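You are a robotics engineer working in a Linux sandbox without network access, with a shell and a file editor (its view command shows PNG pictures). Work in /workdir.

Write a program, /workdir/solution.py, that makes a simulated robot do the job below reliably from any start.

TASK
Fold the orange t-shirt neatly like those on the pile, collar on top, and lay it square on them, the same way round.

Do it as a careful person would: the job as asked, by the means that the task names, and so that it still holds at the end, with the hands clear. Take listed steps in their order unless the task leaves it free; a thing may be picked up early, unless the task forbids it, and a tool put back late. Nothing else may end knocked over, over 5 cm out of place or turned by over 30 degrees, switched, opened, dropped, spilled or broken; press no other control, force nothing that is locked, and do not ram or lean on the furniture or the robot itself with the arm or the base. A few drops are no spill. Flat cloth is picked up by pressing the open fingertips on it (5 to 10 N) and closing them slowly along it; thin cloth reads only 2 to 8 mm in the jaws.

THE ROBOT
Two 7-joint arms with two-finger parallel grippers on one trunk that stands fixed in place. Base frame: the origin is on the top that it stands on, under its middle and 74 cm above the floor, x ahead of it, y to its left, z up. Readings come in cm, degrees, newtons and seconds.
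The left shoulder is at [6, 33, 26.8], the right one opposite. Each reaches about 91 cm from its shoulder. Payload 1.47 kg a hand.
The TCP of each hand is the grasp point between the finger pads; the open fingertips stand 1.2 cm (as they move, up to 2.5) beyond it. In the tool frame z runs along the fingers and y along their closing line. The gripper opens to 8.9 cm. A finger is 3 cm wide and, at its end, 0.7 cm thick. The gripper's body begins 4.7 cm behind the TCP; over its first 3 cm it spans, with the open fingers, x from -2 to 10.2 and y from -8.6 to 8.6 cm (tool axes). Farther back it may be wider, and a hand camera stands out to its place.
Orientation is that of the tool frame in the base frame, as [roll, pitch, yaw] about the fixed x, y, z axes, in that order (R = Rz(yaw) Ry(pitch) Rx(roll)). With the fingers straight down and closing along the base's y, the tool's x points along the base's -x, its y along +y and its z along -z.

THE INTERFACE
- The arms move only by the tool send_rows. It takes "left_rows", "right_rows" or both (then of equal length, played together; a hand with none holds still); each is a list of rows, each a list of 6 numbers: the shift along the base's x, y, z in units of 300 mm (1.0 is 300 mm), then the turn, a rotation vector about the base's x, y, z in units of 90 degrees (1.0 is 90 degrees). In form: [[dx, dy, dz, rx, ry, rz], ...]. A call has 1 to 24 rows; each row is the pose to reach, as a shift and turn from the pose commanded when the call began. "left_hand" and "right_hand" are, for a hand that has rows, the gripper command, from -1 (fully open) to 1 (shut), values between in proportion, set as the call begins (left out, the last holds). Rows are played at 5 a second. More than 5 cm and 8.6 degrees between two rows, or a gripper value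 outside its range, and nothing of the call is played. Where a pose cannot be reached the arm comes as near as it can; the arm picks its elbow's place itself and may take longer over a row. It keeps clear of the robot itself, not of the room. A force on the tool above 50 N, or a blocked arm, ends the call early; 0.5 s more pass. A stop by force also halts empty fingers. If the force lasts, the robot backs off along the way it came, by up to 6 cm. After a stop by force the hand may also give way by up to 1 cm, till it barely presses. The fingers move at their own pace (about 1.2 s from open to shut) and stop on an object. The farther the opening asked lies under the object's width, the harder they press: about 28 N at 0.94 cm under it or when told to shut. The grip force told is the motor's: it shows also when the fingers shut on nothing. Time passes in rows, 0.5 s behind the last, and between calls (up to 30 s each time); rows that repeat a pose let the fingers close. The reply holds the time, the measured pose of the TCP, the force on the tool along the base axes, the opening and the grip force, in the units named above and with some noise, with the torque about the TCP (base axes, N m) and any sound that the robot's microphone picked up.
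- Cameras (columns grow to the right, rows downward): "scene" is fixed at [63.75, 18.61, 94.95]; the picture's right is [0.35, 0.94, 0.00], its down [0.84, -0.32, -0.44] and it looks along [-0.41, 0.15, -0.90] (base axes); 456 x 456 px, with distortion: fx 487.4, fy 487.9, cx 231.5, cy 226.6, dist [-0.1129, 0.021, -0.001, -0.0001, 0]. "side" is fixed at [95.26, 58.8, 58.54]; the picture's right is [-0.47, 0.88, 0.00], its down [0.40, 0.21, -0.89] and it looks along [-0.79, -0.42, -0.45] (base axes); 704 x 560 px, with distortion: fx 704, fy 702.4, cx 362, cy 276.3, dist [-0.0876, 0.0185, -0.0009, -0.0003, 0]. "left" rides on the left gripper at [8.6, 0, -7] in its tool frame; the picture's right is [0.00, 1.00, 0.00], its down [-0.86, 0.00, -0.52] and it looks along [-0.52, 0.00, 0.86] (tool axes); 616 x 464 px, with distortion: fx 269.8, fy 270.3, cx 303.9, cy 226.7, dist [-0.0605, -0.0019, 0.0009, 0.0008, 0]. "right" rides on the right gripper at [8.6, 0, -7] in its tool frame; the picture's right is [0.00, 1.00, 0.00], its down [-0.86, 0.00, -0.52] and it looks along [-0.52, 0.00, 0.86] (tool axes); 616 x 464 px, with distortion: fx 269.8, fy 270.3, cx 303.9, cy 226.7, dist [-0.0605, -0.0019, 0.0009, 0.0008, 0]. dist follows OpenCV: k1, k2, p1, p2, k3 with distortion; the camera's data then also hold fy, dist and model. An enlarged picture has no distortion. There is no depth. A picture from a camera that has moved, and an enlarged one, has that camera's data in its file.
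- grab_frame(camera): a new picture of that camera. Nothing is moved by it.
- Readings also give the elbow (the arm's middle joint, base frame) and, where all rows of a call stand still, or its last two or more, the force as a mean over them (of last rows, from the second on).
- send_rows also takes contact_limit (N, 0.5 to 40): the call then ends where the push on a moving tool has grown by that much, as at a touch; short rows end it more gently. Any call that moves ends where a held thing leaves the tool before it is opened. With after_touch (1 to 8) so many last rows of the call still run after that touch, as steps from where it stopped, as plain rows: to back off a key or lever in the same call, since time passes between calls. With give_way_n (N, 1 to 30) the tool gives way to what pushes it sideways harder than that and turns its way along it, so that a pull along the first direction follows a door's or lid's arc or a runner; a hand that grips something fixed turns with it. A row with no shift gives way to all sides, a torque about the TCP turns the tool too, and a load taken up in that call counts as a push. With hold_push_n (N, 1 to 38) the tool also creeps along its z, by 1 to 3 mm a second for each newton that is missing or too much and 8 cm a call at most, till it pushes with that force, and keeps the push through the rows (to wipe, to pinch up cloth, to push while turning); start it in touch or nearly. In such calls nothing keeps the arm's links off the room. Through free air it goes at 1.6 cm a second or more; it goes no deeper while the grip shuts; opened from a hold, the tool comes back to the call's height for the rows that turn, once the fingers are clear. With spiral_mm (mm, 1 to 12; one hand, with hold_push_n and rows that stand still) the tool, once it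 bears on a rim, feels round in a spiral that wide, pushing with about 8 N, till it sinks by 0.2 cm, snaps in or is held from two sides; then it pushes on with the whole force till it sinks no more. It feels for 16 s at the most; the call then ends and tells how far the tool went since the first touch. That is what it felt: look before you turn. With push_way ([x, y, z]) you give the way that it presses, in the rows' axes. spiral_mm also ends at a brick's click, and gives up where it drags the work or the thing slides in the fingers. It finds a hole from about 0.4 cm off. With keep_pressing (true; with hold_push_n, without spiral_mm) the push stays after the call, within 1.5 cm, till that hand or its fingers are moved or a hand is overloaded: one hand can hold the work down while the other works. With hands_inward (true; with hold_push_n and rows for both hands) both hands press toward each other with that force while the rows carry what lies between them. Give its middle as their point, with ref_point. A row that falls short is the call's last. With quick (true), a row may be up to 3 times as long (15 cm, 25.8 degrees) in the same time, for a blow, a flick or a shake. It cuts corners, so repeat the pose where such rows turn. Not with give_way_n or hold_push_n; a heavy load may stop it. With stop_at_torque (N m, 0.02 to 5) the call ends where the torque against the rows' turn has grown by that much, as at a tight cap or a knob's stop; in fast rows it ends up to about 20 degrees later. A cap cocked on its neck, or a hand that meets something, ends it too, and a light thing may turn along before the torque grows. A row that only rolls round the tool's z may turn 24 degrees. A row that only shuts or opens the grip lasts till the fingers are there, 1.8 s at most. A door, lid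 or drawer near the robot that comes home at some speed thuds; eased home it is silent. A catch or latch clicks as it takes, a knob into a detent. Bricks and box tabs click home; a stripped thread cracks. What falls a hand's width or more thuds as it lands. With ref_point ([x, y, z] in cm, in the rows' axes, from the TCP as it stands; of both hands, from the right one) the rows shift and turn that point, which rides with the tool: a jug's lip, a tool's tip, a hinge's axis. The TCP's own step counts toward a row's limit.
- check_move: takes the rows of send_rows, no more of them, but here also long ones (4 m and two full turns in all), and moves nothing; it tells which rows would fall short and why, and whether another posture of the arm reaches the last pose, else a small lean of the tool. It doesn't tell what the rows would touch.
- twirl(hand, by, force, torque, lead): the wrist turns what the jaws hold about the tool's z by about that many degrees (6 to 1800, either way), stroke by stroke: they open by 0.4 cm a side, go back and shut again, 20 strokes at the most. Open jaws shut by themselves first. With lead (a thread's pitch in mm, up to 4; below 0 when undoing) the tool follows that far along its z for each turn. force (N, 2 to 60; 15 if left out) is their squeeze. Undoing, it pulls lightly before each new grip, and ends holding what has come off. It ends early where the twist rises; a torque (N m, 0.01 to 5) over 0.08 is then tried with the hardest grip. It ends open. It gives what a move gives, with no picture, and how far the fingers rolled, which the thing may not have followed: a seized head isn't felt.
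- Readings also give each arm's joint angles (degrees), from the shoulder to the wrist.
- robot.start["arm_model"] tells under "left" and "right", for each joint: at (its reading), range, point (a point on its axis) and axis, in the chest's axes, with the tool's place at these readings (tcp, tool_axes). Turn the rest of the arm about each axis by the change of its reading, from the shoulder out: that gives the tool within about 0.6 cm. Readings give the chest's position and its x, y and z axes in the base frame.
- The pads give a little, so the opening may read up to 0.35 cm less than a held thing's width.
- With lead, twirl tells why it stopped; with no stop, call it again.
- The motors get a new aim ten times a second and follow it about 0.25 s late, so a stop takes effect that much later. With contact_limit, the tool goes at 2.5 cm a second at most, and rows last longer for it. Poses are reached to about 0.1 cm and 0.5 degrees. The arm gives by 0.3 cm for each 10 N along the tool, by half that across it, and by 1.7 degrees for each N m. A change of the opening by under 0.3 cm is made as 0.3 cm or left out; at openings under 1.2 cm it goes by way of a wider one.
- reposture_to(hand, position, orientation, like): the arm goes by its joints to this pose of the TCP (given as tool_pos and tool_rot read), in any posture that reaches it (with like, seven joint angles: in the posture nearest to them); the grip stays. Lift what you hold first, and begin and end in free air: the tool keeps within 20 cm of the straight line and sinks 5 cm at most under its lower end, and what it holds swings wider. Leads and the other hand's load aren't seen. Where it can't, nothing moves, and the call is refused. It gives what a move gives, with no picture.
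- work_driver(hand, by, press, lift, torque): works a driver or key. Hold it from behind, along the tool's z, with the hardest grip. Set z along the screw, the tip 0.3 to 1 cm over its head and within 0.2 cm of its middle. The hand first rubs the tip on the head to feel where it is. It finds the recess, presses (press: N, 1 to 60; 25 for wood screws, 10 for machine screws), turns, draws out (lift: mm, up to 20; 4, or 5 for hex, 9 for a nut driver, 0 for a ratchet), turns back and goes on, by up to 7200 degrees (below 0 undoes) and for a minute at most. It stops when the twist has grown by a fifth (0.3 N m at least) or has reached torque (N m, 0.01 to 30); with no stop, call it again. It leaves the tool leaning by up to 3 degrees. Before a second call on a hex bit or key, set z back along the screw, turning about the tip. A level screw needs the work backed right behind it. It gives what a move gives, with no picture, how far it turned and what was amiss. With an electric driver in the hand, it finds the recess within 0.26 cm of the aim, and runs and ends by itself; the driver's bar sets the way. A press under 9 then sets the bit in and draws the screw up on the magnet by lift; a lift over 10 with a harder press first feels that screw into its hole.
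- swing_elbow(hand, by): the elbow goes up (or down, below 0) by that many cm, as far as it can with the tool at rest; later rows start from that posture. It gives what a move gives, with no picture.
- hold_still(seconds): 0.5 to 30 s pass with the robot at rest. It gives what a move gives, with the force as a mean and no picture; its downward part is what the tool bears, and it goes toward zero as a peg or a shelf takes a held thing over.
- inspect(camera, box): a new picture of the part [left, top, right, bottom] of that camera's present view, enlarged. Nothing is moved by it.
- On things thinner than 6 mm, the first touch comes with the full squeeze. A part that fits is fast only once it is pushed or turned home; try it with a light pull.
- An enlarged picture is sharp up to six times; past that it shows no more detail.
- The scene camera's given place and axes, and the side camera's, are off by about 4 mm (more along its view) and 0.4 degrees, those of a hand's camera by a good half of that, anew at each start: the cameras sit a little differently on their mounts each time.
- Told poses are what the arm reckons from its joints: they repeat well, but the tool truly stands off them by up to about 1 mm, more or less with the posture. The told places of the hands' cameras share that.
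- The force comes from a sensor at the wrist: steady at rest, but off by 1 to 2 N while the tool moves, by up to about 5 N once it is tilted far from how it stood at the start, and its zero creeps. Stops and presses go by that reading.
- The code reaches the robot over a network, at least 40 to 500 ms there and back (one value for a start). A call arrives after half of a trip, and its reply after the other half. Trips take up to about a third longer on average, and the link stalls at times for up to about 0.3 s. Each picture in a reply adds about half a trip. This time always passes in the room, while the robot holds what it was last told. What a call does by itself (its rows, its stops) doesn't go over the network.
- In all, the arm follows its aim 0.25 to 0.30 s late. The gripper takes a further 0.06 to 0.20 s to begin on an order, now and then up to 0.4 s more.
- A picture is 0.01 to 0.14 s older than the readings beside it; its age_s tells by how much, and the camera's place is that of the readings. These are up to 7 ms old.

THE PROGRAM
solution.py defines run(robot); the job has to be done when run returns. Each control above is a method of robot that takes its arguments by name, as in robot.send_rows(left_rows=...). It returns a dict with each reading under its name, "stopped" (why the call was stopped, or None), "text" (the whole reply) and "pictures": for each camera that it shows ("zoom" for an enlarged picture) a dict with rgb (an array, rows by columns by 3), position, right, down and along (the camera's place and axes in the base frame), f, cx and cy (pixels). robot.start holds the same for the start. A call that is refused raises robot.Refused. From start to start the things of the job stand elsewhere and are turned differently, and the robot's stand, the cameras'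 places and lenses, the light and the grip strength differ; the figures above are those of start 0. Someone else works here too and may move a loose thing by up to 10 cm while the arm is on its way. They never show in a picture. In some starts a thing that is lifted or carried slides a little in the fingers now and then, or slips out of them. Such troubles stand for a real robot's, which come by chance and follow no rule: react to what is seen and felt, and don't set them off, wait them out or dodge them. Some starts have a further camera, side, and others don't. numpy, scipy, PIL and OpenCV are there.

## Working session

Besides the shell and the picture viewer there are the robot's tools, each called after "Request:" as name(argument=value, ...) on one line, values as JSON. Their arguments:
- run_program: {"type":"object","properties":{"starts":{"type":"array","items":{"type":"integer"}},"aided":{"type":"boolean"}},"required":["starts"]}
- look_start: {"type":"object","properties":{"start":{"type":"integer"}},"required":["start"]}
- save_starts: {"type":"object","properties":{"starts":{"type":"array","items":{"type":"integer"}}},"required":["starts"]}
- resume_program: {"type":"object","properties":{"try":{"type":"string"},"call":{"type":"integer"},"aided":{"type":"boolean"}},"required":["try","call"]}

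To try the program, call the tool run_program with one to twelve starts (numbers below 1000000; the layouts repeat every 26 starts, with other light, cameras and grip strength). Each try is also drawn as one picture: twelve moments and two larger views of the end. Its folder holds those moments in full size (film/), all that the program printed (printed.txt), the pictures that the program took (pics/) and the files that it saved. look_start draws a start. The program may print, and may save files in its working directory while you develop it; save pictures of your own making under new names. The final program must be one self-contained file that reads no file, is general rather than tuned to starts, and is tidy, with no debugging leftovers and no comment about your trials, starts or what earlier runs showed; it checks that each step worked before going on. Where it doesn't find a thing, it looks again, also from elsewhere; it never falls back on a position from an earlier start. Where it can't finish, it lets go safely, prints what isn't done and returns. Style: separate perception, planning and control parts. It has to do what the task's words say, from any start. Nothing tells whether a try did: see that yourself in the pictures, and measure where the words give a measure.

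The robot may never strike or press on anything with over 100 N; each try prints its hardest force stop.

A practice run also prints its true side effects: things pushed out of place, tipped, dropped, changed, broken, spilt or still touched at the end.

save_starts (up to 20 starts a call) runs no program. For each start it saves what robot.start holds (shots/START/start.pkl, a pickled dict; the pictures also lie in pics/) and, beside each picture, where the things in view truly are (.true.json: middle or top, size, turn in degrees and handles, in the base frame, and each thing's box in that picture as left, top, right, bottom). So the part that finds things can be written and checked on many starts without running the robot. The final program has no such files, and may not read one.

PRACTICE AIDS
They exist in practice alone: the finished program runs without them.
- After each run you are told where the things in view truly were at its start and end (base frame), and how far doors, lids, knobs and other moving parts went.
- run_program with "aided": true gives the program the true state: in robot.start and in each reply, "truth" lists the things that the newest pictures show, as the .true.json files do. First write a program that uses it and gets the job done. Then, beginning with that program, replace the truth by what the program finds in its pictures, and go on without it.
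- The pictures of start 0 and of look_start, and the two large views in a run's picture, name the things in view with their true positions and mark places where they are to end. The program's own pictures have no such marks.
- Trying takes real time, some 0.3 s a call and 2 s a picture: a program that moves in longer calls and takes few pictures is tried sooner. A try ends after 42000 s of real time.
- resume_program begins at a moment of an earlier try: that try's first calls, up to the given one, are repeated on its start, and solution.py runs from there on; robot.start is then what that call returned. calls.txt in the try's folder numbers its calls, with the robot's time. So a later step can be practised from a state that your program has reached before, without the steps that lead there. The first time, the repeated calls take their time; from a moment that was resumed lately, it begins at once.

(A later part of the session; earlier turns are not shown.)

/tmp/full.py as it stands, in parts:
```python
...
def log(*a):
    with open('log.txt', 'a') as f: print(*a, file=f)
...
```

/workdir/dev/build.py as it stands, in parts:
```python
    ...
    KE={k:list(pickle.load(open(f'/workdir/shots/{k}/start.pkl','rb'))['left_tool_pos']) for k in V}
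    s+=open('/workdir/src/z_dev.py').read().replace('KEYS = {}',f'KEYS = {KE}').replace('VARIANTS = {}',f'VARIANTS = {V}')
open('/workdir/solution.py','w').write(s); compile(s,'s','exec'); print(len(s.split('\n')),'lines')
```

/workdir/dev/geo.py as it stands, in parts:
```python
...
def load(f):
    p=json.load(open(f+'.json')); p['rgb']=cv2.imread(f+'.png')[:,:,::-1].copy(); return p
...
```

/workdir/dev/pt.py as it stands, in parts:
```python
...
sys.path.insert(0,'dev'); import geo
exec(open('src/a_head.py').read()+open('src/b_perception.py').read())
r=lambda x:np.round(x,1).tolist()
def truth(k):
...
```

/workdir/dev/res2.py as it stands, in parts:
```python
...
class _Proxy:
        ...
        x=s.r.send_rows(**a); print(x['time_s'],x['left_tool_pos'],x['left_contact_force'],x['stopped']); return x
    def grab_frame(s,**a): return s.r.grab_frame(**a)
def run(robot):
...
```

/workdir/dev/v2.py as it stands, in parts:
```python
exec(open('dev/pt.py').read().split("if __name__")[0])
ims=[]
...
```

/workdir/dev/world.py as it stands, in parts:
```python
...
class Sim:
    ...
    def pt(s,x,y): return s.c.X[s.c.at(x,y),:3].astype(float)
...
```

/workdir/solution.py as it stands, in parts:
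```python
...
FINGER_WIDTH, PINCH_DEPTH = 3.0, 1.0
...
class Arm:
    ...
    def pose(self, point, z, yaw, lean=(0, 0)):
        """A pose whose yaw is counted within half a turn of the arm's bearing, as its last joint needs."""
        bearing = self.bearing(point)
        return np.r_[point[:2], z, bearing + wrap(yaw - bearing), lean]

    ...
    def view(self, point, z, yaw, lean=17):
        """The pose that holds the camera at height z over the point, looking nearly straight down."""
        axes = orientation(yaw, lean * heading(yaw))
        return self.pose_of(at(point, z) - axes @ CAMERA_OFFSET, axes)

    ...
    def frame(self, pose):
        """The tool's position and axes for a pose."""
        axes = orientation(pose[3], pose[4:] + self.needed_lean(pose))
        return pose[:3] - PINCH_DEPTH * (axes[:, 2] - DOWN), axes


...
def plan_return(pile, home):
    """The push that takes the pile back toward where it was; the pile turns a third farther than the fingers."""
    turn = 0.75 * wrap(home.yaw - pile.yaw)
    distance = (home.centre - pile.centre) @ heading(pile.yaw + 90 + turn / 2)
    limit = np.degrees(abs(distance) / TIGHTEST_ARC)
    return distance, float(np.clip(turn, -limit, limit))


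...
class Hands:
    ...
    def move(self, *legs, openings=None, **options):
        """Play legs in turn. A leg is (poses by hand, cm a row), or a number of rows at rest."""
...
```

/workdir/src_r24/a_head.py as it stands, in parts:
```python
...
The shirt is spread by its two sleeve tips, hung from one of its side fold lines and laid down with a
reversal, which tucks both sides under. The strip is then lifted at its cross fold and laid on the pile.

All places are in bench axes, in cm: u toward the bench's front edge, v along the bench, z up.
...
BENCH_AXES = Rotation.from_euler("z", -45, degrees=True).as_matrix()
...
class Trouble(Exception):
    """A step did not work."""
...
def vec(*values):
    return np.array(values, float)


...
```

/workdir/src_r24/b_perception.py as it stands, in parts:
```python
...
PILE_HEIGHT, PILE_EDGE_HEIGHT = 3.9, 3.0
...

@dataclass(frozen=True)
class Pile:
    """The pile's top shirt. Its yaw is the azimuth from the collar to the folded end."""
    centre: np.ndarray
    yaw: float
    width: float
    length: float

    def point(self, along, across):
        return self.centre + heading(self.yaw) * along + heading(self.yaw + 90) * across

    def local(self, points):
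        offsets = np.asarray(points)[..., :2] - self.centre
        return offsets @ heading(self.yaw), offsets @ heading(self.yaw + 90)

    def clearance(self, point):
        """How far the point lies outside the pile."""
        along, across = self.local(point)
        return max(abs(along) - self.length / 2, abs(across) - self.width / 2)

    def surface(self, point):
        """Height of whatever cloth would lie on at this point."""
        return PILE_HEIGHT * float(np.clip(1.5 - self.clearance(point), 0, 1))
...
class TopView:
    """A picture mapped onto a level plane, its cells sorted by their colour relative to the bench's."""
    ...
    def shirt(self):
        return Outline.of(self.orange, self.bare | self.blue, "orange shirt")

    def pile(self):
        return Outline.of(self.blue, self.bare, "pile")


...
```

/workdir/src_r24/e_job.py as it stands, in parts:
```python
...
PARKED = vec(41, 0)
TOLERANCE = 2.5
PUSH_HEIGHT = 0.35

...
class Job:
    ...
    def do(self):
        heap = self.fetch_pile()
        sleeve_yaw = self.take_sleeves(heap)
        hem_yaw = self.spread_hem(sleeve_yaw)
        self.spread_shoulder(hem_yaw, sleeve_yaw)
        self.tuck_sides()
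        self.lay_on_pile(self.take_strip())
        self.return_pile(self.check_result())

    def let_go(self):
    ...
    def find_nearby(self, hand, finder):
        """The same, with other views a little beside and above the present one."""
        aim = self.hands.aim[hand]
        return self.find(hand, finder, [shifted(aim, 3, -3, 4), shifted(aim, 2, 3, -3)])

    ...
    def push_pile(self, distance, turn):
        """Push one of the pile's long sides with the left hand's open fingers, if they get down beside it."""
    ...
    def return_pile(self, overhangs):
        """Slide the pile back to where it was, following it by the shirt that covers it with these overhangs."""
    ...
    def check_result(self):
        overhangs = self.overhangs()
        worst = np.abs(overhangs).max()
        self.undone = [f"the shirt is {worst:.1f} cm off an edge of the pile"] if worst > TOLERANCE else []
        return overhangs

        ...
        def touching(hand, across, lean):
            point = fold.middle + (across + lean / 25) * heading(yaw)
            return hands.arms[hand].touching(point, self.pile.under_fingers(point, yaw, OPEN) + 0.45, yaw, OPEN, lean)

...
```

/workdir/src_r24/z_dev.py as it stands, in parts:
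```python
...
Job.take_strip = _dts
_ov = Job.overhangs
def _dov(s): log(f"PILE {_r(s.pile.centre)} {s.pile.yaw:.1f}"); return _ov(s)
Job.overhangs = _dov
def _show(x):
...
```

View /workdir/out/a.png

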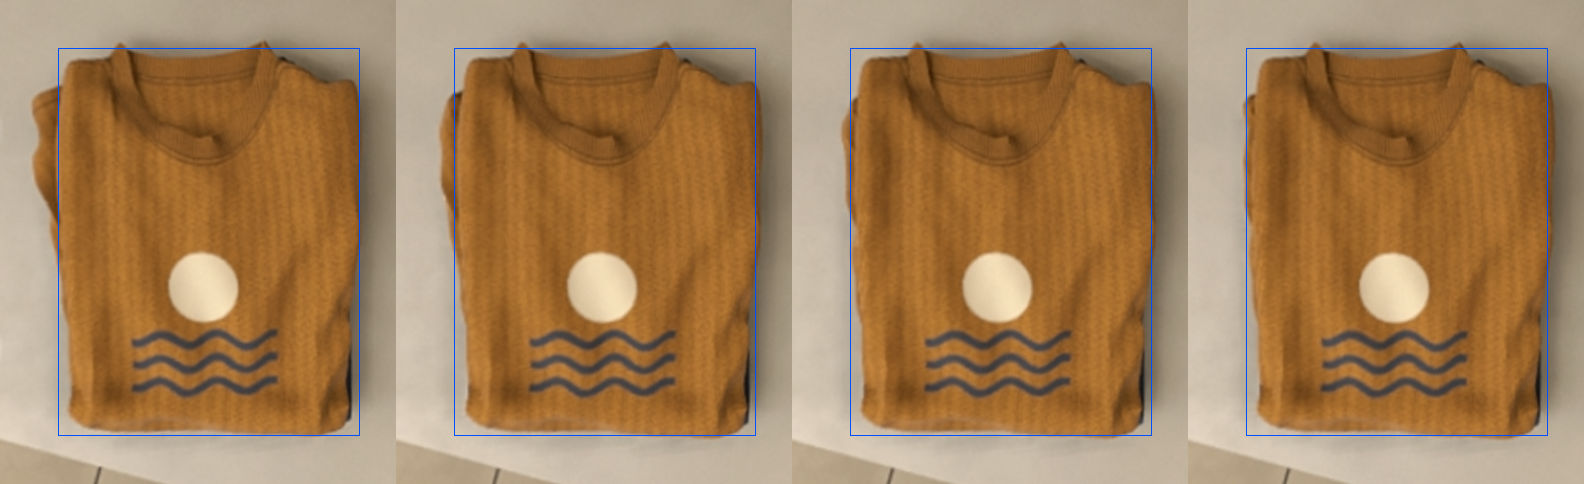

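View /workdir/runs/025_start8320/film.png

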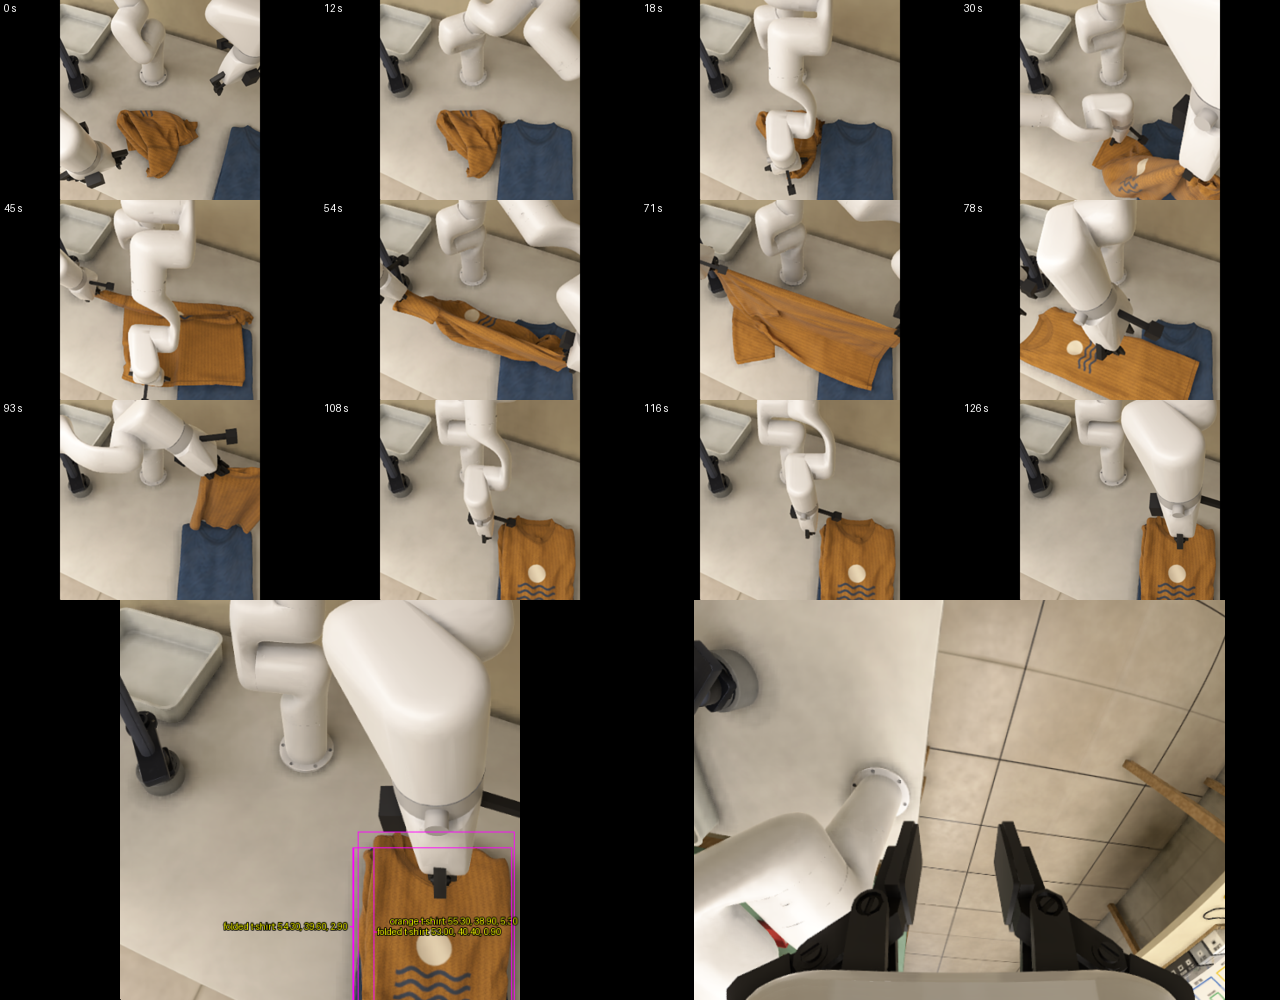

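```bash
cd /workdir && cat > dev/bulge.py <<'EOF'
import sys; sys.path.insert(0,'dev')
from pt import *
E={1042:(39.8,32.1,45),3133:(55.9,53.5,61),6254:(60.0,54.4,50),8320:(63.2,52.2,50),9370:(59.3,55.8,63),11445:(58.1,42.6,53)}
C=[]
for d in sorted(glob.glob('runs/023_*')):
    L=open(d+'/log.txt').read(); m=re.findall(r'PILE \[([-\d.]+), ?([-\d.]+)\] (-?[\d.]+)',L)[0]
    fs=sorted(glob.glob(d+'/pics/*.png')); i=max(n for n,f in enumerate(fs) if 'right' in f)
    C.append((d[5:],fs[i+2],Pile(vec(float(m[0]),float(m[1])),float(m[2]),27.4,35.3)))
for k,(x,y,t) in E.items():
    d=f'runs/024_start{k}'; C.append((d[5:],sorted(glob.glob(d+'/pics/*_left.png'))[-1],Pile((BENCH_AXES.T@vec(x,y,0))[:2],t-45,27.4,35.3)))
for f in ['runs/024_start8320/pics/061_left.png']+sorted(glob.glob('runs/025_start8320/pics/*_left.png'))[1:]: C.append(('pat '+f[-12:-9],f,Pile(vec(10.33,65.81),15.28,27.5,35.05)))
if __name__=='__main__':
  for n,f,P in C:
    o=TopView(geo.load(f[:-4]),5.6).shirt(); a,c=P.local(o.points); out=''
    for sg in(-1,1):
        side=(sg*c>P.width/2-4)&(abs(a)<P.length/2-3.5); x=sg*c[side]
        out+=f' | max {x.max():.1f} at {a[side][x.argmax()]:5.1f} med {np.median(x):.1f} bulge {x.max()-np.median(x):.1f} q30 {x.max()-np.percentile(x,30):.1f}'
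    print(f'{n:15s}',out,' prof',[float(np.round(-c[(abs(a-s)<.6)&(c<0)].min(),1)) for s in range(-14,15,4)])
EOF
python3 dev/bulge.py; grep -n "def overhangs" -B16 -A14 src/e_job.py; grep -n "def find_overhangs" -A10 src/b_perception.py
```

```text
023_start112     | max 14.6 at  -3.2 med 14.1 bulge 0.5 q30 1.0 | max 14.7 at  -7.9 med 14.2 bulge 0.4 q30 0.5  prof [12.6, 13.6, 14.2, 14.6, 14.4, 14.1, 13.8, 13.5]
023_start1323    | max 14.6 at  -6.8 med 14.0 bulge 0.6 q30 1.1 | max 15.9 at  -5.6 med 15.0 bulge 0.8 q30 1.4  prof [14.3, 14.5, 14.6, 14.4, 13.8, 13.5, 13.3, 13.2]
023_start193     | max 15.6 at  -9.4 med 14.3 bulge 1.3 q30 1.6 | max 15.0 at  -2.0 med 14.7 bulge 0.3 q30 0.5  prof [12.8, 15.5, 15.4, 15.2, 14.3, 14.2, 13.7, 13.7]
023_start2602    | max 14.7 at  -3.6 med 14.0 bulge 0.7 q30 1.0 | max 14.3 at -12.6 med 13.6 bulge 0.7 q30 1.1  prof [11.8, 14.6, 14.5, 14.7, 14.3, 13.9, 13.7, 13.4]
023_start301     | max 15.3 at  -6.2 med 14.3 bulge 0.9 q30 1.5 | max 14.8 at  -9.4 med 14.0 bulge 0.9 q30 1.4  prof [14.7, 15.1, 15.3, 14.7, 14.2, 13.7, 13.8, 14.0]
023_start539     | max 14.7 at  -8.8 med 13.4 bulge 1.4 q30 1.4 | max 15.2 at  -9.0 med 14.5 bulge 0.6 q30 1.2  prof [13.0, 14.6, 14.3, 13.9, 13.4, 13.4, 13.3, 13.4]
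023_start7825    | max 15.8 at  -7.9 med 14.5 bulge 1.3 q30 2.0 | max 13.3 at   3.8 med 13.1 bulge 0.2 q30 0.4  prof [14.7, 15.6, 15.7, 15.1, 14.4, 13.8, 13.0, 13.0]
023_start827     | max 14.2 at -11.7 med 13.4 bulge 0.8 q30 1.2 | max 14.0 at  -7.7 med 13.4 bulge 0.6 q30 0.9  prof [14.1, 14.2, 14.0, 13.5, 13.2, 13.0, 12.8, 13.1]
024_start1042    | max 14.3 at -10.7 med 14.3 bulge 0.0 q30 0.2 | max 13.7 at  -5.9 med 13.2 bulge 0.5 q30 0.8  prof [14.1, 14.3, 14.3, 14.3, 14.3, 14.1, 13.8, 12.8]
024_start3133    | max 14.8 at  -4.0 med 14.3 bulge 0.5 q30 0.8 | max 13.8 at  -6.8 med 13.4 bulge 0.3 q30 0.6  prof [13.4, 14.3, 14.4, 14.7, 14.5, 14.3, 14.0, 13.4]
024_start6254    | max 14.6 at -12.1 med 13.6 bulge 1.0 q30 1.7 | max 13.8 at   1.2 med 13.4 bulge 0.4 q30 0.6  prof [14.5, 14.5, 14.2, 13.9, 13.5, 12.9, 12.8, 12.2]
024_start8320    | max 15.9 at -11.9 med 14.8 bulge 1.1 q30 2.3 | max 13.9 at  -7.8 med 13.4 bulge 0.4 q30 1.1  prof [15.7, 15.8, 15.5, 15.1, 14.2, 13.6, 13.3, 13.2]
024_start9370    | max 14.7 at -10.1 med 13.9 bulge 0.8 q30 1.3 | max 14.4 at  -1.1 med 13.8 bulge 0.6 q30 0.8  prof [14.2, 14.7, 14.6, 14.2, 13.7, 13.4, 13.1, 13.2]
024_start11445   | max 15.6 at  -6.9 med 14.7 bulge 0.9 q30 1.7 | max 13.6 at   0.3 med 13.3 bulge 0.4 q30 0.5  prof [14.7, 15.3, 15.6, 15.0, 14.6, 14.0, 13.6, 13.0]
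pat 061          | max 16.1 at -12.3 med 14.4 bulge 1.7 q30 2.7 | max 14.0 at  -9.8 med 13.7 bulge 0.3 q30 0.9  prof [15.7, 15.8, 16.1, 14.5, 13.9, 13.4, 12.9, 12.8]
pat 067          | max 15.1 at  -9.2 med 13.9 bulge 1.2 q30 1.9 | max 14.5 at  -9.7 med 14.1 bulge 0.4 q30 1.2  prof [13.9, 15.1, 15.0, 14.3, 13.7, 13.2, 12.7, 12.6]
pat 072          | max 14.5 at  -9.6 med 13.4 bulge 1.1 q30 1.4 | max 14.4 at -10.3 med 14.1 bulge 0.3 q30 1.2  prof [13.1, 14.5, 14.2, 13.8, 13.6, 13.3, 12.8, 12.6]
pat 076          | max 14.1 at  -7.4 med 13.4 bulge 0.6 q30 0.9 | max 14.5 at  -8.8 med 14.1 bulge 0.4 q30 1.2  prof [13.4, 13.8, 14.0, 13.7, 13.5, 13.2, 12.7, 12.6]
113-                heap = self.lay_sleeve_aside(heap)
114-            self.push_pile(*push)
115-            self.pile = self.survey(lambda picture: track_pile(picture, self.pile), 62)
116-        raise Trouble("the pile could not be brought within reach")
117-
118-    def return_pile(self, overhangs):
119-        """Slide the pile back to where it was, following it by the shirt that covers it with these overhangs."""
120-        for _ in range(4):
121-            distance, turn = plan_return(self.pile, self.home)
122-            if abs(distance) < 2.5:
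123-                return
124-            self.push_pile(distance, turn)
125-            collar, fold, near, far = self.overhangs() - overhangs
126-            self.pile = replace(self.pile, centre=self.pile.point((fold - collar) / 2, (far - near) / 2))
127-        raise Trouble("the pile does not slide back")
128-
129:    def overhangs(self):
130-        self.hands.move(({"left": self.left.view(self.pile.centre, 50, self.pile.yaw + 90, 14),
131-                          "right": self.right.pose(PARKED, 36, 100)}, 12))
132-        return self.find_nearby("left", lambda picture: find_overhangs(picture, self.pile))
133-
134-    def check_result(self):
135-        overhangs = self.overhangs()
136-        worst = np.abs(overhangs).max()
137-        self.undone = [f"the shirt is {worst:.1f} cm off an edge of the pile"] if worst > TOLERANCE else []
138-        return overhangs
139-
140-    # Spreading and folding
141-
142-    def take_loose_sleeve(self, heap):
143-        """Pinch the heap's loose sleeve with the left hand, after a second look from close by; tells the heap."""
286:def find_overhangs(picture, pile):
287-    """How far the folded shirt reaches past the pile's collar end, folded end, near side and far side."""
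288-    outline = TopView(picture, PILE_HEIGHT + 1.7).shirt()
289-    if outline.real.mean() < 0.85:
290-        raise Trouble("the folded shirt is not wholly in view")
291-    along, across = pile.local(outline.points)
292-    return vec(-along.min(), along.max(), -across.min(), across.max()) - np.repeat([pile.length, pile.width], 2) / 2
```

```bash
cd /workdir && ls -la --time-style=full-iso runs/025_start8320/film.png runs/024_start*/film.png | awk '{print $7,$9}' && python3 - <<'EOF'
import re
p='src/b_perception.py'; s=open(p).read()
i=s.index('def find_overhangs')
s=s[:i]+'''@dataclass(frozen=True)
class Fit:
    """How the folded shirt lies on the pile, in the pile's own axes."""
    overhangs: np.ndarray  # past the pile's collar end, folded end, near side and far side
    side: float  # the line of the near side's straight part
    bulge: float  # how far that side stands out from the line at most
    station: float  # where it does so


def find_fit(picture, pile):
    outline = TopView(picture, PILE_HEIGHT + 1.7).shirt()
    along, across = pile.local(outline.points)
    near = (across < 0) & (np.abs(along) < pile.length / 2 - 3.5)
    if outline.real.mean() < 0.85 or not near.any():
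        raise Trouble("the folded shirt is not wholly in view")
    reach = vec(-along.min(), along.max(), -across.min(), across.max())
    side = np.percentile(across[near], 70)
    return Fit(reach - np.repeat([pile.length, pile.width], 2) / 2, side, side - across[near].min(),
               along[near][across[near].argmin()])


'''
open(p,'w').write(s)
p='src/e_job.py'; s=open(p).read()
s=s.replace('''        self.return_pile(self.check_result())
''','''        self.return_pile(self.square_up())
''')
s=s.replace('TOLERANCE = 2.5\n','MOST_OVERHANG, MOST_BULGE = 2.5, 1.5\n')
a=s.index('    def return_pile'); b=s.index('    # Spreading and folding')
s=s[:a]+'''    def return_pile(self, fit):
        """Slide the pile back to where it was, following it by the shirt that covers it with this fit."""
        for _ in range(4):
            distance, turn = plan_return(self.pile, self.home)
            if abs(distance) < 2.5:
                return
            self.push_pile(distance, turn)
            collar, fold, near, far = self.look_at_fit().overhangs - fit.overhangs
            self.pile = replace(self.pile, centre=self.pile.point((fold - collar) / 2, (far - near) / 2))
        raise Trouble("the pile does not slide back")

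    def look_at_fit(self):
        self.hands.move(({"left": self.left.view(self.pile.centre, 50, self.pile.yaw + 90, 14),
                          "right": self.right.pose(PARKED, 36, 100)}, 12))
        return self.find_nearby("left", lambda picture: find_fit(picture, self.pile))

    def pat_bulge(self, fit):
        """Pat the near side's bulge in with the left hand's fingers, a little too far since cloth springs back."""
        opening, outside, inside = 4.5, fit.side - fit.bulge - 1.5, fit.side + 1.3

        def beside(station, across, z=PILE_HEIGHT + 0.2):
            point = self.pile.point(station, across - FINGER_WIDTH / 2)
            return {"left": self.left.touching(point, z, self.pile.yaw + 90, opening)}

        def pat(station):
            return (beside(station, outside), 5), (beside(station, inside), 1.2), 2, (beside(station, outside), 2)

        first, second = np.clip(fit.station, -8, 8) + vec(3.5, -3.5)
        self.hands.move((beside(first, outside, 14), 12), *pat(first), *pat(second), (beside(second, outside, 14), 8),
                        openings={"left": opening})

    def square_up(self):
        """Check how the folded shirt lies and pat in what sticks out; tells its fit."""
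        fit = self.look_at_fit()
        for _ in range(2):
            if fit.bulge > 0.85 * MOST_BULGE:
                self.pat_bulge(fit)
                fit = self.look_at_fit()
        worst = np.abs(fit.overhangs).max()
        self.undone = [f"the shirt is {worst:.1f} cm off an edge of the pile"] if worst > MOST_OVERHANG else []
        if fit.bulge > MOST_BULGE:
            self.undone.append(f"a side of the shirt bulges by {fit.bulge:.1f} cm")
        return fit

'''+s[b:]
open(p,'w').write(s)
p='src/a_head.py'; s=open(p).read()
s=s.replace('''reversal, which tucks both sides under. The strip is then lifted at its cross fold and laid on the pile.
''','''reversal, which tucks both sides under. The strip is then lifted at its cross fold, laid on the pile and patted
square. The pile is slid within reach of both hands for this, and slid back afterward.
''')
open(p,'w').write(s)
p='src/z_dev.py'; s=open(p).read()
s=s.replace('_ov = Job.overhangs','_ov = Job.look_at_fit').replace('Job.overhangs = _dov','Job.look_at_fit = _dov')
open(p,'w').write(s)
p='dev/pt.py'; s=open(p).read()
s=s.replace("r=lambda x:","find_overhangs=lambda p,P:find_fit(p,P).overhangs\nr=lambda x:",1)
open(p,'w').write(s)
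EOF
grep -n TOLERANCE src/*.py; python3 dev/build.py final; awk 'length>120' solution.py; grep -n -B4 -A2 -- "^# ------" solution.py | cut -c1-100
python3 - <<'EOF'
import sys; sys.path.insert(0,'dev')
from bulge import *
for n,f,P in C:
    x=find_fit(geo.load(f[:-4]),P); print(n,r(x.overhangs),r([x.side,x.bulge,x.station]))
EOF
cat dev/lrun.py | head -40
```

```text
00:00:00.000000000 runs/024_start1042/film.png
00:00:00.000000000 runs/024_start11445/film.png
00:00:00.000000000 runs/024_start3133/film.png
00:00:00.000000000 runs/024_start6254/film.png
00:00:00.000000000 runs/024_start8320/film.png
00:00:00.000000000 runs/024_start9370/film.png
00:00:00.000000000 runs/025_start8320/film.png
952 lines
53-def at(point, z):
54-    return vec(point[0], point[1], z)
55-
56-
57:# ---------------------------------------------------------------------------------------------- 
58-
59-MAP_CORNER, MAP_SIZE, MAP_CELL = vec(-36, -20), vec(84, 135), 0.25
--
359-    return Fit(reach - np.repeat([pile.length, pile.width], 2) / 2, side, side - across[near].mi
360-               along[near][across[near].argmin()])
361-
362-
363:# ----------------------------------------------------------------------------------------------
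364-#
365-# A hand's pose is [u, v, z, yaw, lean toward u, lean toward v]. The place is that of the TCP an
--
486-    limit = np.degrees(abs(distance) / TIGHTEST_ARC)
487-    return distance, float(np.clip(turn, -limit, limit))
488-
489-
490:# ----------------------------------------------------------------------------------------------
491-
492-OPEN = 8.9
--
645-        back = {hand: shifted(self.aim[hand], *-8 * self.arms[hand].frame(self.aim[hand])[1][:, 
646-        self.move(3, (back, 8), *then, openings=dict.fromkeys(hands, opening))
647-
648-
649:# ----------------------------------------------------------------------------------------------
650-
651-PARKED = vec(41, 0)
023_start112 [0.4, 0.5, 0.9, 1.0] [-13.6, 1.0, -3.2]
023_start1323 [0.4, 0.7, 0.9, 2.2] [-13.5, 1.1, -6.8]
023_start193 [0.8, 0.8, 1.9, 1.3] [-13.9, 1.6, -9.4]
023_start2602 [0.2, -0.1, 1.0, 0.6] [-13.7, 1.0, -3.6]
023_start301 [0.3, 0.2, 1.6, 1.1] [-13.8, 1.5, -6.2]
023_start539 [0.6, 0.3, 1.0, 1.5] [-13.3, 1.4, -8.8]
023_start7825 [0.3, 0.4, 2.1, -0.4] [-13.8, 2.0, -7.9]
023_start827 [0.5, 0.1, 0.5, 0.3] [-13.0, 1.2, -11.7]
024_start1042 [-1.0, 0.4, 0.6, -0.0] [-14.1, 0.2, -10.7]
024_start3133 [-0.5, 0.5, 1.1, 0.1] [-14.0, 0.8, -4.0]
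024_start6254 [0.3, 0.3, 0.9, 0.1] [-12.9, 1.7, -12.1]
024_start8320 [0.5, -0.0, 2.2, 0.2] [-13.6, 2.3, -11.9]
024_start9370 [0.1, 0.0, 1.0, 0.7] [-13.4, 1.3, -10.1]
024_start11445 [-0.0, 0.3, 1.9, -0.1] [-14.0, 1.7, -6.9]
pat 061 [0.7, 0.1, 2.4, 0.2] [-13.4, 2.7, -12.3]
pat 067 [0.6, 0.3, 1.4, 0.7] [-13.2, 1.9, -9.2]
pat 072 [0.6, 0.3, 0.7, 0.6] [-13.1, 1.4, -9.6]
pat 076 [0.5, 0.4, 0.3, 0.8] [-13.2, 0.9, -7.4]
# local run of solution.py: lrun.py start [key=value ...]
import sys,os,pickle,time,traceback,numpy as np
sys.path.insert(0,'/workdir/dev')
from world import *
k=int(sys.argv[1]); opt={a.split('=')[0]:eval(a.split('=')[1]) for a in sys.argv[2:]}; tag=opt.pop('tag',k); src=opt.pop('src','/workdir/solution.py'); cols=opt.pop('cols',7)
s=Sim(k,**{'c':1.8,**opt}); X=pickle.load(open('/workdir/dev/heap.pk','rb'))[:,:3].astype(float); A=X[s.c.at(*TIP)]*[1,1,0]; C=X.mean(0)*[1,1,0]
rA=np.array(s.heap['own_corners'][2])*[1,1,0]; rC=np.array(s.heap['centre'])*[1,1,0]; az=lambda d:np.degrees(np.arctan2(d[1],d[0]))
s.c.X[:,:3]=(X-A)@rz(az(rA-rC)-az(A-C)).T+rA+(rA-rC)*.15
d=f'/tmp/l{tag}'; os.makedirs(d,exist_ok=True); os.chdir(d); open('log.txt','w').close()
s.begin(); g={'__name__':'__main__'}; exec(compile(open(src).read(),src,'exec'),g); N=[0,0]
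tick=s.tick
def tick2(aim,dt=.02):
    tick(aim,dt); H=s.H['left']; L=(H.p-s.pc)@s.pR
    if H.p[2]<3 and H.w>8 and abs(L[1])<18 and 13<abs(L[0])<15.5:
        d=(15.5-abs(L[0]))*-np.sign(L[0]); old=(s.pc.copy(),s.pR.copy()); s.pc=s.pc+s.pR[:,0]*d; a=np.degrees(np.arctan2(H.R[1,0],H.R[0,0])); a0=np.degrees(np.arctan2(s.pR[1,0],s.pR[0,0])); da=(a-a0+90)%180-90; s.pR=rz(a0+da)
        s.pile=dict(s.pile,centre=[*s.pc[:2],2.9],yaw=a0+da); s.__dict__.pop('fixed',None); X=s.c.X[:,:3]
        if X[:,2].min()>2: s.c.X[:,:3]=(X-old[0])@old[1]@s.pR.T+s.pc
s.tick=tick2
def tk(b,what):
    N[0]+=1
    if isinstance(what,dict): cv2.imwrite(f'{N[0]:03d}.png',what['rgb'][:,:,::-1]); return
    if what=='take_sleeves' and not N[1]:
        N[1]=1
        L=s.H['left']; p=np.array(s.heap['own_corners'][3])+UV(3,2); e=(L.p-p); e/=np.linalg.norm(e); n=np.cross(e*[1,1,0],EZ); n/=np.linalg.norm(n); U=s.c.U
        s.c.W[:]=s.c.W0; s.c.V[:]=0; s.c.since=1e9; Lh=np.linalg.norm((L.p-p)[:2]); eh=np.cross(EZ,n); t=(U[:,0]+35.8); hgt=np.clip(t-16,0,None)/53.3*(L.p[2]-1); run=np.where(t<16,t,16+(t-16)/53.3*(Lh-16))
        s.c.X[:,:3]=p*[1,1,0]+np.outer(run,eh)+np.outer(U[:,1]-12,n)+np.outer(hgt+.5,EZ)+np.outer(.14*U[:,2],np.array([0,0,1.]))-np.outer(.14*U[:,2]*(t>16),eh)
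        L.pin=np.where(np.hypot(U[:,0]-33.3,U[:,1]-12.5)<2.2)[0]; L.L0=(s.c.X[L.pin,:3]-L.p)@L.R; L.w0=L.w+1e-3; L.tent=False; s.c.W[L.pin]=0; L.L0[:,1]*=5; s.wait(2.5); b.readings.update(s.reply())
    if 'press' not in what and 'survey' not in what and 'pinch' not in what: s.snap(what)
g['take']=tk
g['find_heap']=lambda p:g['Heap']((TAB.T@rC)[:2],(TAB.T@s.pt(*TIP))[:2],45); g['find_loose_sleeve']=lambda p,*a:g['Grip']((TAB.T@s.pt(TIP[0]-2,TIP[1]))[:2],45)
g['find_trailing_sleeve']=lambda p:g['Grip']((TAB.T@s.pt(2.5-TIP[0],TIP[1]))[:2],70)
def soft(name,f):
    o=g[name]
    def h(*a):
        try: return o(*a)
        except g['Trouble'] as e: print('  (truth for',name,e,')'); return f(*a)
    g[name]=h
soft('find_hem',lambda p,i:g['Grip']((TAB.T@s.pt(i-HW,LEN-2))[:2],15))
soft('find_shoulder',lambda p,*i:g['Grip']((TAB.T@s.pt(-15,4.5))[:2],77))
try: g['run'](s)
```

```bash
cd /workdir && python3 - <<'EOF'
import sys,pickle,numpy as np
g={}; exec(open('solution.py').read(),g); globals().update(g)
st=pickle.load(open('shots/0/start.pkl','rb'))
class R:
    start=st; Refused=KeyError
    def send_rows(s,**a):
        rows=np.array(a['left_rows']); d=np.diff(np.vstack([np.zeros(6),rows]),axis=0)
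        print(len(rows),'rows, longest',np.linalg.norm(d[:,:3],axis=1).max()*30,np.linalg.norm(d[:,3:],axis=1).max()*90,a.get('left_hand'))
        p,A=job.left.frame(job.hands.aim['left']); 
        for r_ in rows: print('   ',np.round(np.r_[job.pile.local(p+BENCH_AXES.T@r_[:3]*30),p[2]+r_[2]*30],1),end='')
        print()
        return {'left_tool_pos':BENCH_AXES@p+rows[-1,:3]*30,'left_tool_rot':(Rotation.from_rotvec(rows[-1,3:]*90,degrees=True)*Rotation.from_matrix(BENCH_AXES@A)).as_euler('xyz',degrees=True),'stopped':None}
job=Job(R()); job.pile=Pile(vec(10.33,65.81),15.28,27.5,35.05)
job.hands.aim['left']=job.left.view(job.pile.centre,50,job.pile.yaw+90,14)
job.pat_bulge(Fit(vec(0,0,0,0),-13.4,2.7,-12.3))
EOF
grep -c "harness" solution.py; cp -r src src_r26
```

```text
24 rows, longest 9.366802151014594 4.666666647376696 -0.011235955056179803
    [ -1.5 -10.8  32.9]    [ -3.  -15.   24.6]    [ -4.5 -19.1  16.4]    [ -4.5 -19.1  11.4]    [ -4.5 -19.1   6.5]    [ -4.5 -18.    6.5]    [ -4.5 -16.9   6.5]    [ -4.5 -15.8   6.5]    [ -4.5 -14.7   6.5]    [ -4.5 -13.6   6.5]    [ -4.5 -13.6   6.5]    [ -4.5 -13.6   6.5]    [ -4.5 -15.4   6.5]    [ -4.5 -17.3   6.5]    [ -4.5 -19.1   6.5]    [ -8.  -19.1   6.5]    [-11.5 -19.1   6.5]    [-11.5 -18.    6.5]    [-11.5 -16.9   6.5]    [-11.5 -15.8   6.5]    [-11.5 -14.7   6.5]    [-11.5 -13.6   6.5]    [-11.5 -13.6   6.5]    [-11.5 -13.6   6.5]
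5 rows, longest 4.950000000000001 0.0 -0.011235955056179803
    [-11.5 -15.4   6.5]    [-11.5 -17.3   6.5]    [-11.5 -19.1   6.5]    [-11.5 -19.1  11.4]    [-11.5 -19.1  16.4]
0
```

Request:
run_program(starts=[2092,4180,5224,7298,10417])

```text
start 2092: the program ran to its end; ended at 133 s after 56 calls; force stops 0; side effects: none; picture: runs/026_start2092/film.png
truly, at the start (base frame, cm): orange t-shirt middle [20.7, 0.4, 2.8], its own corners (two of the hem, then the upper outer ends) [[30.4, 1.1, 0.1], [21.8, 8.8, 1.8], [35.5, -1.1, 0.1], [8.7, -9.6, 0.1]], the middle of its top edge [14.9, 15.4, 1.3], 18% lying open; folded t-shirt middle [43.8, 27.2, 2.9], turned 48.0 degrees; folded t-shirt middle [42.9, 28.7, 0.9], turned 46.0 degrees
truly, at the end (base frame, cm): orange t-shirt middle [39.2, 30.9, 5.3], its own corners (two of the hem, then the upper outer ends) [[22.5, 34.3, 4.6], [31.1, 46.4, 4.4], [32.4, 36.2, 4.4], [35.9, 39.8, 5.4]], the middle of its top edge [24.7, 41.8, 4.1], 27% lying open; folded t-shirt middle [38.5, 31.6, 2.9], turned 50.0 degrees; folded t-shirt middle [41.7, 28.0, 0.9], turned 50.0 degrees
Not done: the pile is not back in its place

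start 4180: the program ran to its end; ended at 52 s after 31 calls; force stops 0; side effects: ts pile was pushed out of place; picture: runs/026_start4180/film.png
truly, at the start (base frame, cm): orange t-shirt middle [31.6, 28.6, 2.8], its own corners (two of the hem, then the upper outer ends) [[41.0, 31.5, 0.1], [30.8, 37.1, 1.8], [46.4, 30.4, 0.1], [22.3, 16.2, 0.1]], the middle of its top edge [22.6, 41.8, 1.3], 18% lying open; folded t-shirt middle [62.8, 43.9, 2.9], turned 54.0 degrees; folded t-shirt middle [61.4, 44.8, 0.9], turned 51.0 degrees
truly, at the end (base frame, cm): orange t-shirt middle [49.5, 31.6, 6.2], its own corners (two of the hem, then the upper outer ends) [[50.7, 24.0, 0.4], [46.3, 32.2, 4.1], [61.6, 38.2, 4.5], [26.3, 27.4, 0.3]], the middle of its top edge [58.2, 39.2, 4.1], 20% lying open; folded t-shirt middle [58.0, 36.2, 2.9], turned 56.0 degrees; folded t-shirt middle [56.7, 37.0, 0.9], turned 54.0 degrees
Not done: the shirt is not folded on the pile; a move ended early (out of reach); the pile is not back in its place

start 5224: the program ran to its end; ended at 137 s after 63 calls; force stops 0; side effects: ts pile was pushed out of place; picture: runs/026_start5224/film.png
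truly, at the start (base frame, cm): orange t-shirt middle [38.6, 23.2, 2.8], its own corners (two of the hem, then the upper outer ends) [[48.3, 24.8, 0.1], [38.9, 31.7, 1.8], [53.5, 23.0, 0.1], [27.7, 12.1, 0.1]], the middle of its top edge [31.4, 37.5, 1.3], 18% lying open; folded t-shirt middle [63.3, 46.0, 2.9], turned 41.0 degrees
truly, at the end (base frame, cm): orange t-shirt middle [58.6, 40.3, 5.9], its own corners (two of the hem, then the upper outer ends) [[44.3, 35.9, 4.9], [49.9, 53.1, 4.9], [49.1, 40.0, 5.3], [52.1, 47.9, 7.7]], the middle of its top edge [43.2, 46.7, 4.1], 22% lying open; folded t-shirt middle [56.2, 39.7, 2.9], turned 69.0 degrees; folded t-shirt middle [52.4, 41.9, 0.9], turned 54.0 degrees
Not done: the shirt is not folded on the pile; a move ended early (refused: row 3 steps farther than a row can; nothing moved); the pile is not back in its place

start 7298: the program ran to its end; ended at 125 s after 56 calls; force stops 0; side effects: none; picture: runs/026_start7298/film.png
truly, at the start (base frame, cm): orange t-shirt middle [30.1, 26.3, 2.8], its own corners (two of the hem, then the upper outer ends) [[39.8, 25.0, 0.1], [32.9, 34.3, 1.8], [44.3, 21.8, 0.1], [16.4, 19.0, 0.1]], the middle of its top edge [27.5, 42.1, 1.3], 18% lying open; folded t-shirt middle [60.7, 44.4, 2.9], turned 36.0 degrees; folded t-shirt middle [60.4, 46.2, 0.9], turned 34.0 degrees
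truly, at the end (base frame, cm): orange t-shirt middle [61.7, 42.6, 5.4], its own corners (two of the hem, then the upper outer ends) [[50.4, 48.9, 5.4], [57.1, 54.2, 6.6], [60.9, 52.6, 5.4], [57.0, 52.0, 7.0]], the middle of its top edge [50.8, 56.4, 4.1], 26% lying open; folded t-shirt middle [61.2, 43.1, 2.9], turned 38.0 degrees; folded t-shirt middle [60.9, 45.0, 0.9], turned 36.0 degrees
The shirt lies folded on the pile.

start 10417: the program ran to its end; ended at 130 s after 57 calls; force stops 0; side effects: none; picture: runs/026_start10417/film.png
truly, at the start (base frame, cm): orange t-shirt middle [36.9, 19.9, 2.8], its own corners (two of the hem, then the upper outer ends) [[46.3, 17.2, 0.1], [40.8, 27.4, 1.8], [50.4, 13.4, 0.1], [22.3, 14.5, 0.1]], the middle of its top edge [36.6, 35.9, 1.3], 18% lying open; folded t-shirt middle [58.1, 55.9, 2.9], turned 33.0 degrees; folded t-shirt middle [57.7, 57.4, 0.9], turned 30.0 degrees
truly, at the end (base frame, cm): orange t-shirt middle [58.4, 54.4, 5.2], its own corners (two of the hem, then the upper outer ends) [[46.0, 59.0, 5.4], [56.9, 68.9, 4.3], [54.5, 61.8, 5.3], [49.5, 61.8, 4.5]], the middle of its top edge [46.8, 70.2, 3.8], 30% lying open; folded t-shirt middle [57.7, 54.9, 2.9], turned 37.0 degrees; folded t-shirt middle [57.3, 56.8, 0.9], turned 35.0 degrees
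The shirt lies folded on the pile.
```

```bash
cd /workdir; for k in 2092 4180 5224; do echo == $k; cat runs/026_start$k/calls.txt | tr '\n' ';' | sed 's/send_rows/S/g; s/grab_frame/G/g; s/ s / /g'; echo; ls runs/026_start$k/pics/*.png | xargs -n1 basename | tr '\n' ' '; ls runs/026_start$k/film | tr '\n' ' '; echo; done
```

```text
== 2092
1 2.2 S;2 2.3 G;3 3.3 S;4 3.4 G;5 5.8 S;6 8.2 S;7 11.7 S;8 13.6 S;9 13.7 G;10 14.7 S;11 14.8 G;12 16.6 S;13 16.7 G;14 18.5 S;15 21.5 S;16 24.4 S;17 24.6 G;18 26.3 S;19 27.2 S;20 30.1 S;21 35.6 S;22 36.9 S;23 40.1 S;24 40.3 G;25 42.0 S;26 48.8 S;27 54.4 S;28 56.8 S;29 60.9 S;30 61.0 G;31 63.2 S;32 70.7 S;33 76.9 S;34 79.8 S;35 83.5 S;36 83.6 G;37 86.5 S;38 87.4 S;39 93.6 S;40 95.3 S;41 98.3 S;42 102.0 S;43 102.2 G;44 107.0 S;45 110.4 S;46 112.7 S;47 112.8 G;48 119.2 S;49 120.5 S;50 122.5 S;51 122.7 G;52 124.4 S;53 126.9 S;54 130.8 S;55 132.8 S;56 132.9 G;
000_left.png 000_right.png 000_scene.png 000_side.png 002_left.png 004_left.png 011_left.png 013_left.png 015_left.png 021_right.png 030_left.png 040_right.png 049_right.png 058_left.png 063_left.png 068_left.png 074_left.png 00_0s.png 01_12s.png 02_17s.png 03_30s.png 04_42s.png 05_54s.png 06_61s.png 07_77s.png 08_94s.png 09_110s.png 10_119s.png 11_133s.png 
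== 4180
1 2.2 S;2 3.5 S;3 3.6 G;4 4.5 S;5 4.6 G;6 5.6 S;7 5.7 G;8 7.3 S;9 7.4 G;10 8.9 S;11 15.8 S;12 17.8 S;13 20.3 S;14 23.1 S;15 25.6 S;16 28.6 S;17 30.3 S;18 30.4 G;19 32.1 S;20 32.2 G;21 33.6 S;22 33.7 G;23 35.2 S;24 36.1 S;25 39.0 S;26 42.8 S;27 42.9 G;28 44.4 S;29 47.2 S;30 50.3 S;31 51.9 S;
000_left.png 000_right.png 000_scene.png 000_side.png 003_left.png 005_left.png 008_left.png 010_left.png 022_left.png 024_left.png 026_left.png 033_right.png 00_0s.png 01_6s.png 02_16s.png 03_16s.png 04_23s.png 05_29s.png 06_34s.png 07_39s.png 08_44s.png 09_44s.png 10_50s.png 11_52s.png 
== 5224
1 2.8 S;2 4.0 S;3 4.1 G;4 5.7 S;5 5.8 G;6 6.8 S;7 6.8 G;8 8.9 S;9 8.9 G;10 10.4 S;11 14.2 S;12 16.2 S;13 19.4 S;14 22.1 S;15 25.4 S;16 29.1 S;17 31.6 S;18 31.6 G;19 33.3 S;20 33.3 G;21 35.6 S;22 35.6 G;23 37.1 S;24 37.9 S;25 40.9 S;26 44.9 S;27 45.0 G;28 46.6 S;29 47.5 S;30 50.4 S;31 56.8 S;32 58.0 S;33 61.2 S;34 61.3 G;35 62.8 S;36 63.5 S;37 67.3 S;38 72.7 S;39 75.2 S;40 78.2 S;41 78.2 G;42 79.7 S;43 86.5 S;44 91.9 S;45 95.5 S;46 98.9 S;47 99.0 G;48 101.5 S;49 102.3 S;50 106.1 S;51 108.2 S;52 110.6 S;53 111.8 S;54 115.8 S;55 117.3 S;56 120.3 S;57 123.8 S;58 123.8 G;59 130.6 S;60 131.8 S;61 135.3 S;62 137.3 S;
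000_left.png 000_right.png 000_scene.png 000_side.png 003_left.png 006_left.png 008_left.png 010_left.png 023_left.png 025_left.png 027_left.png 034_right.png 043_left.png 053_right.png 062_right.png 076_left.png 00_0s.png 01_14s.png 02_25s.png 03_32s.png 04_45s.png 05_57s.png 06_73s.png 07_86s.png 08_99s.png 09_106s.png 10_120s.png 11_137s.png 
```

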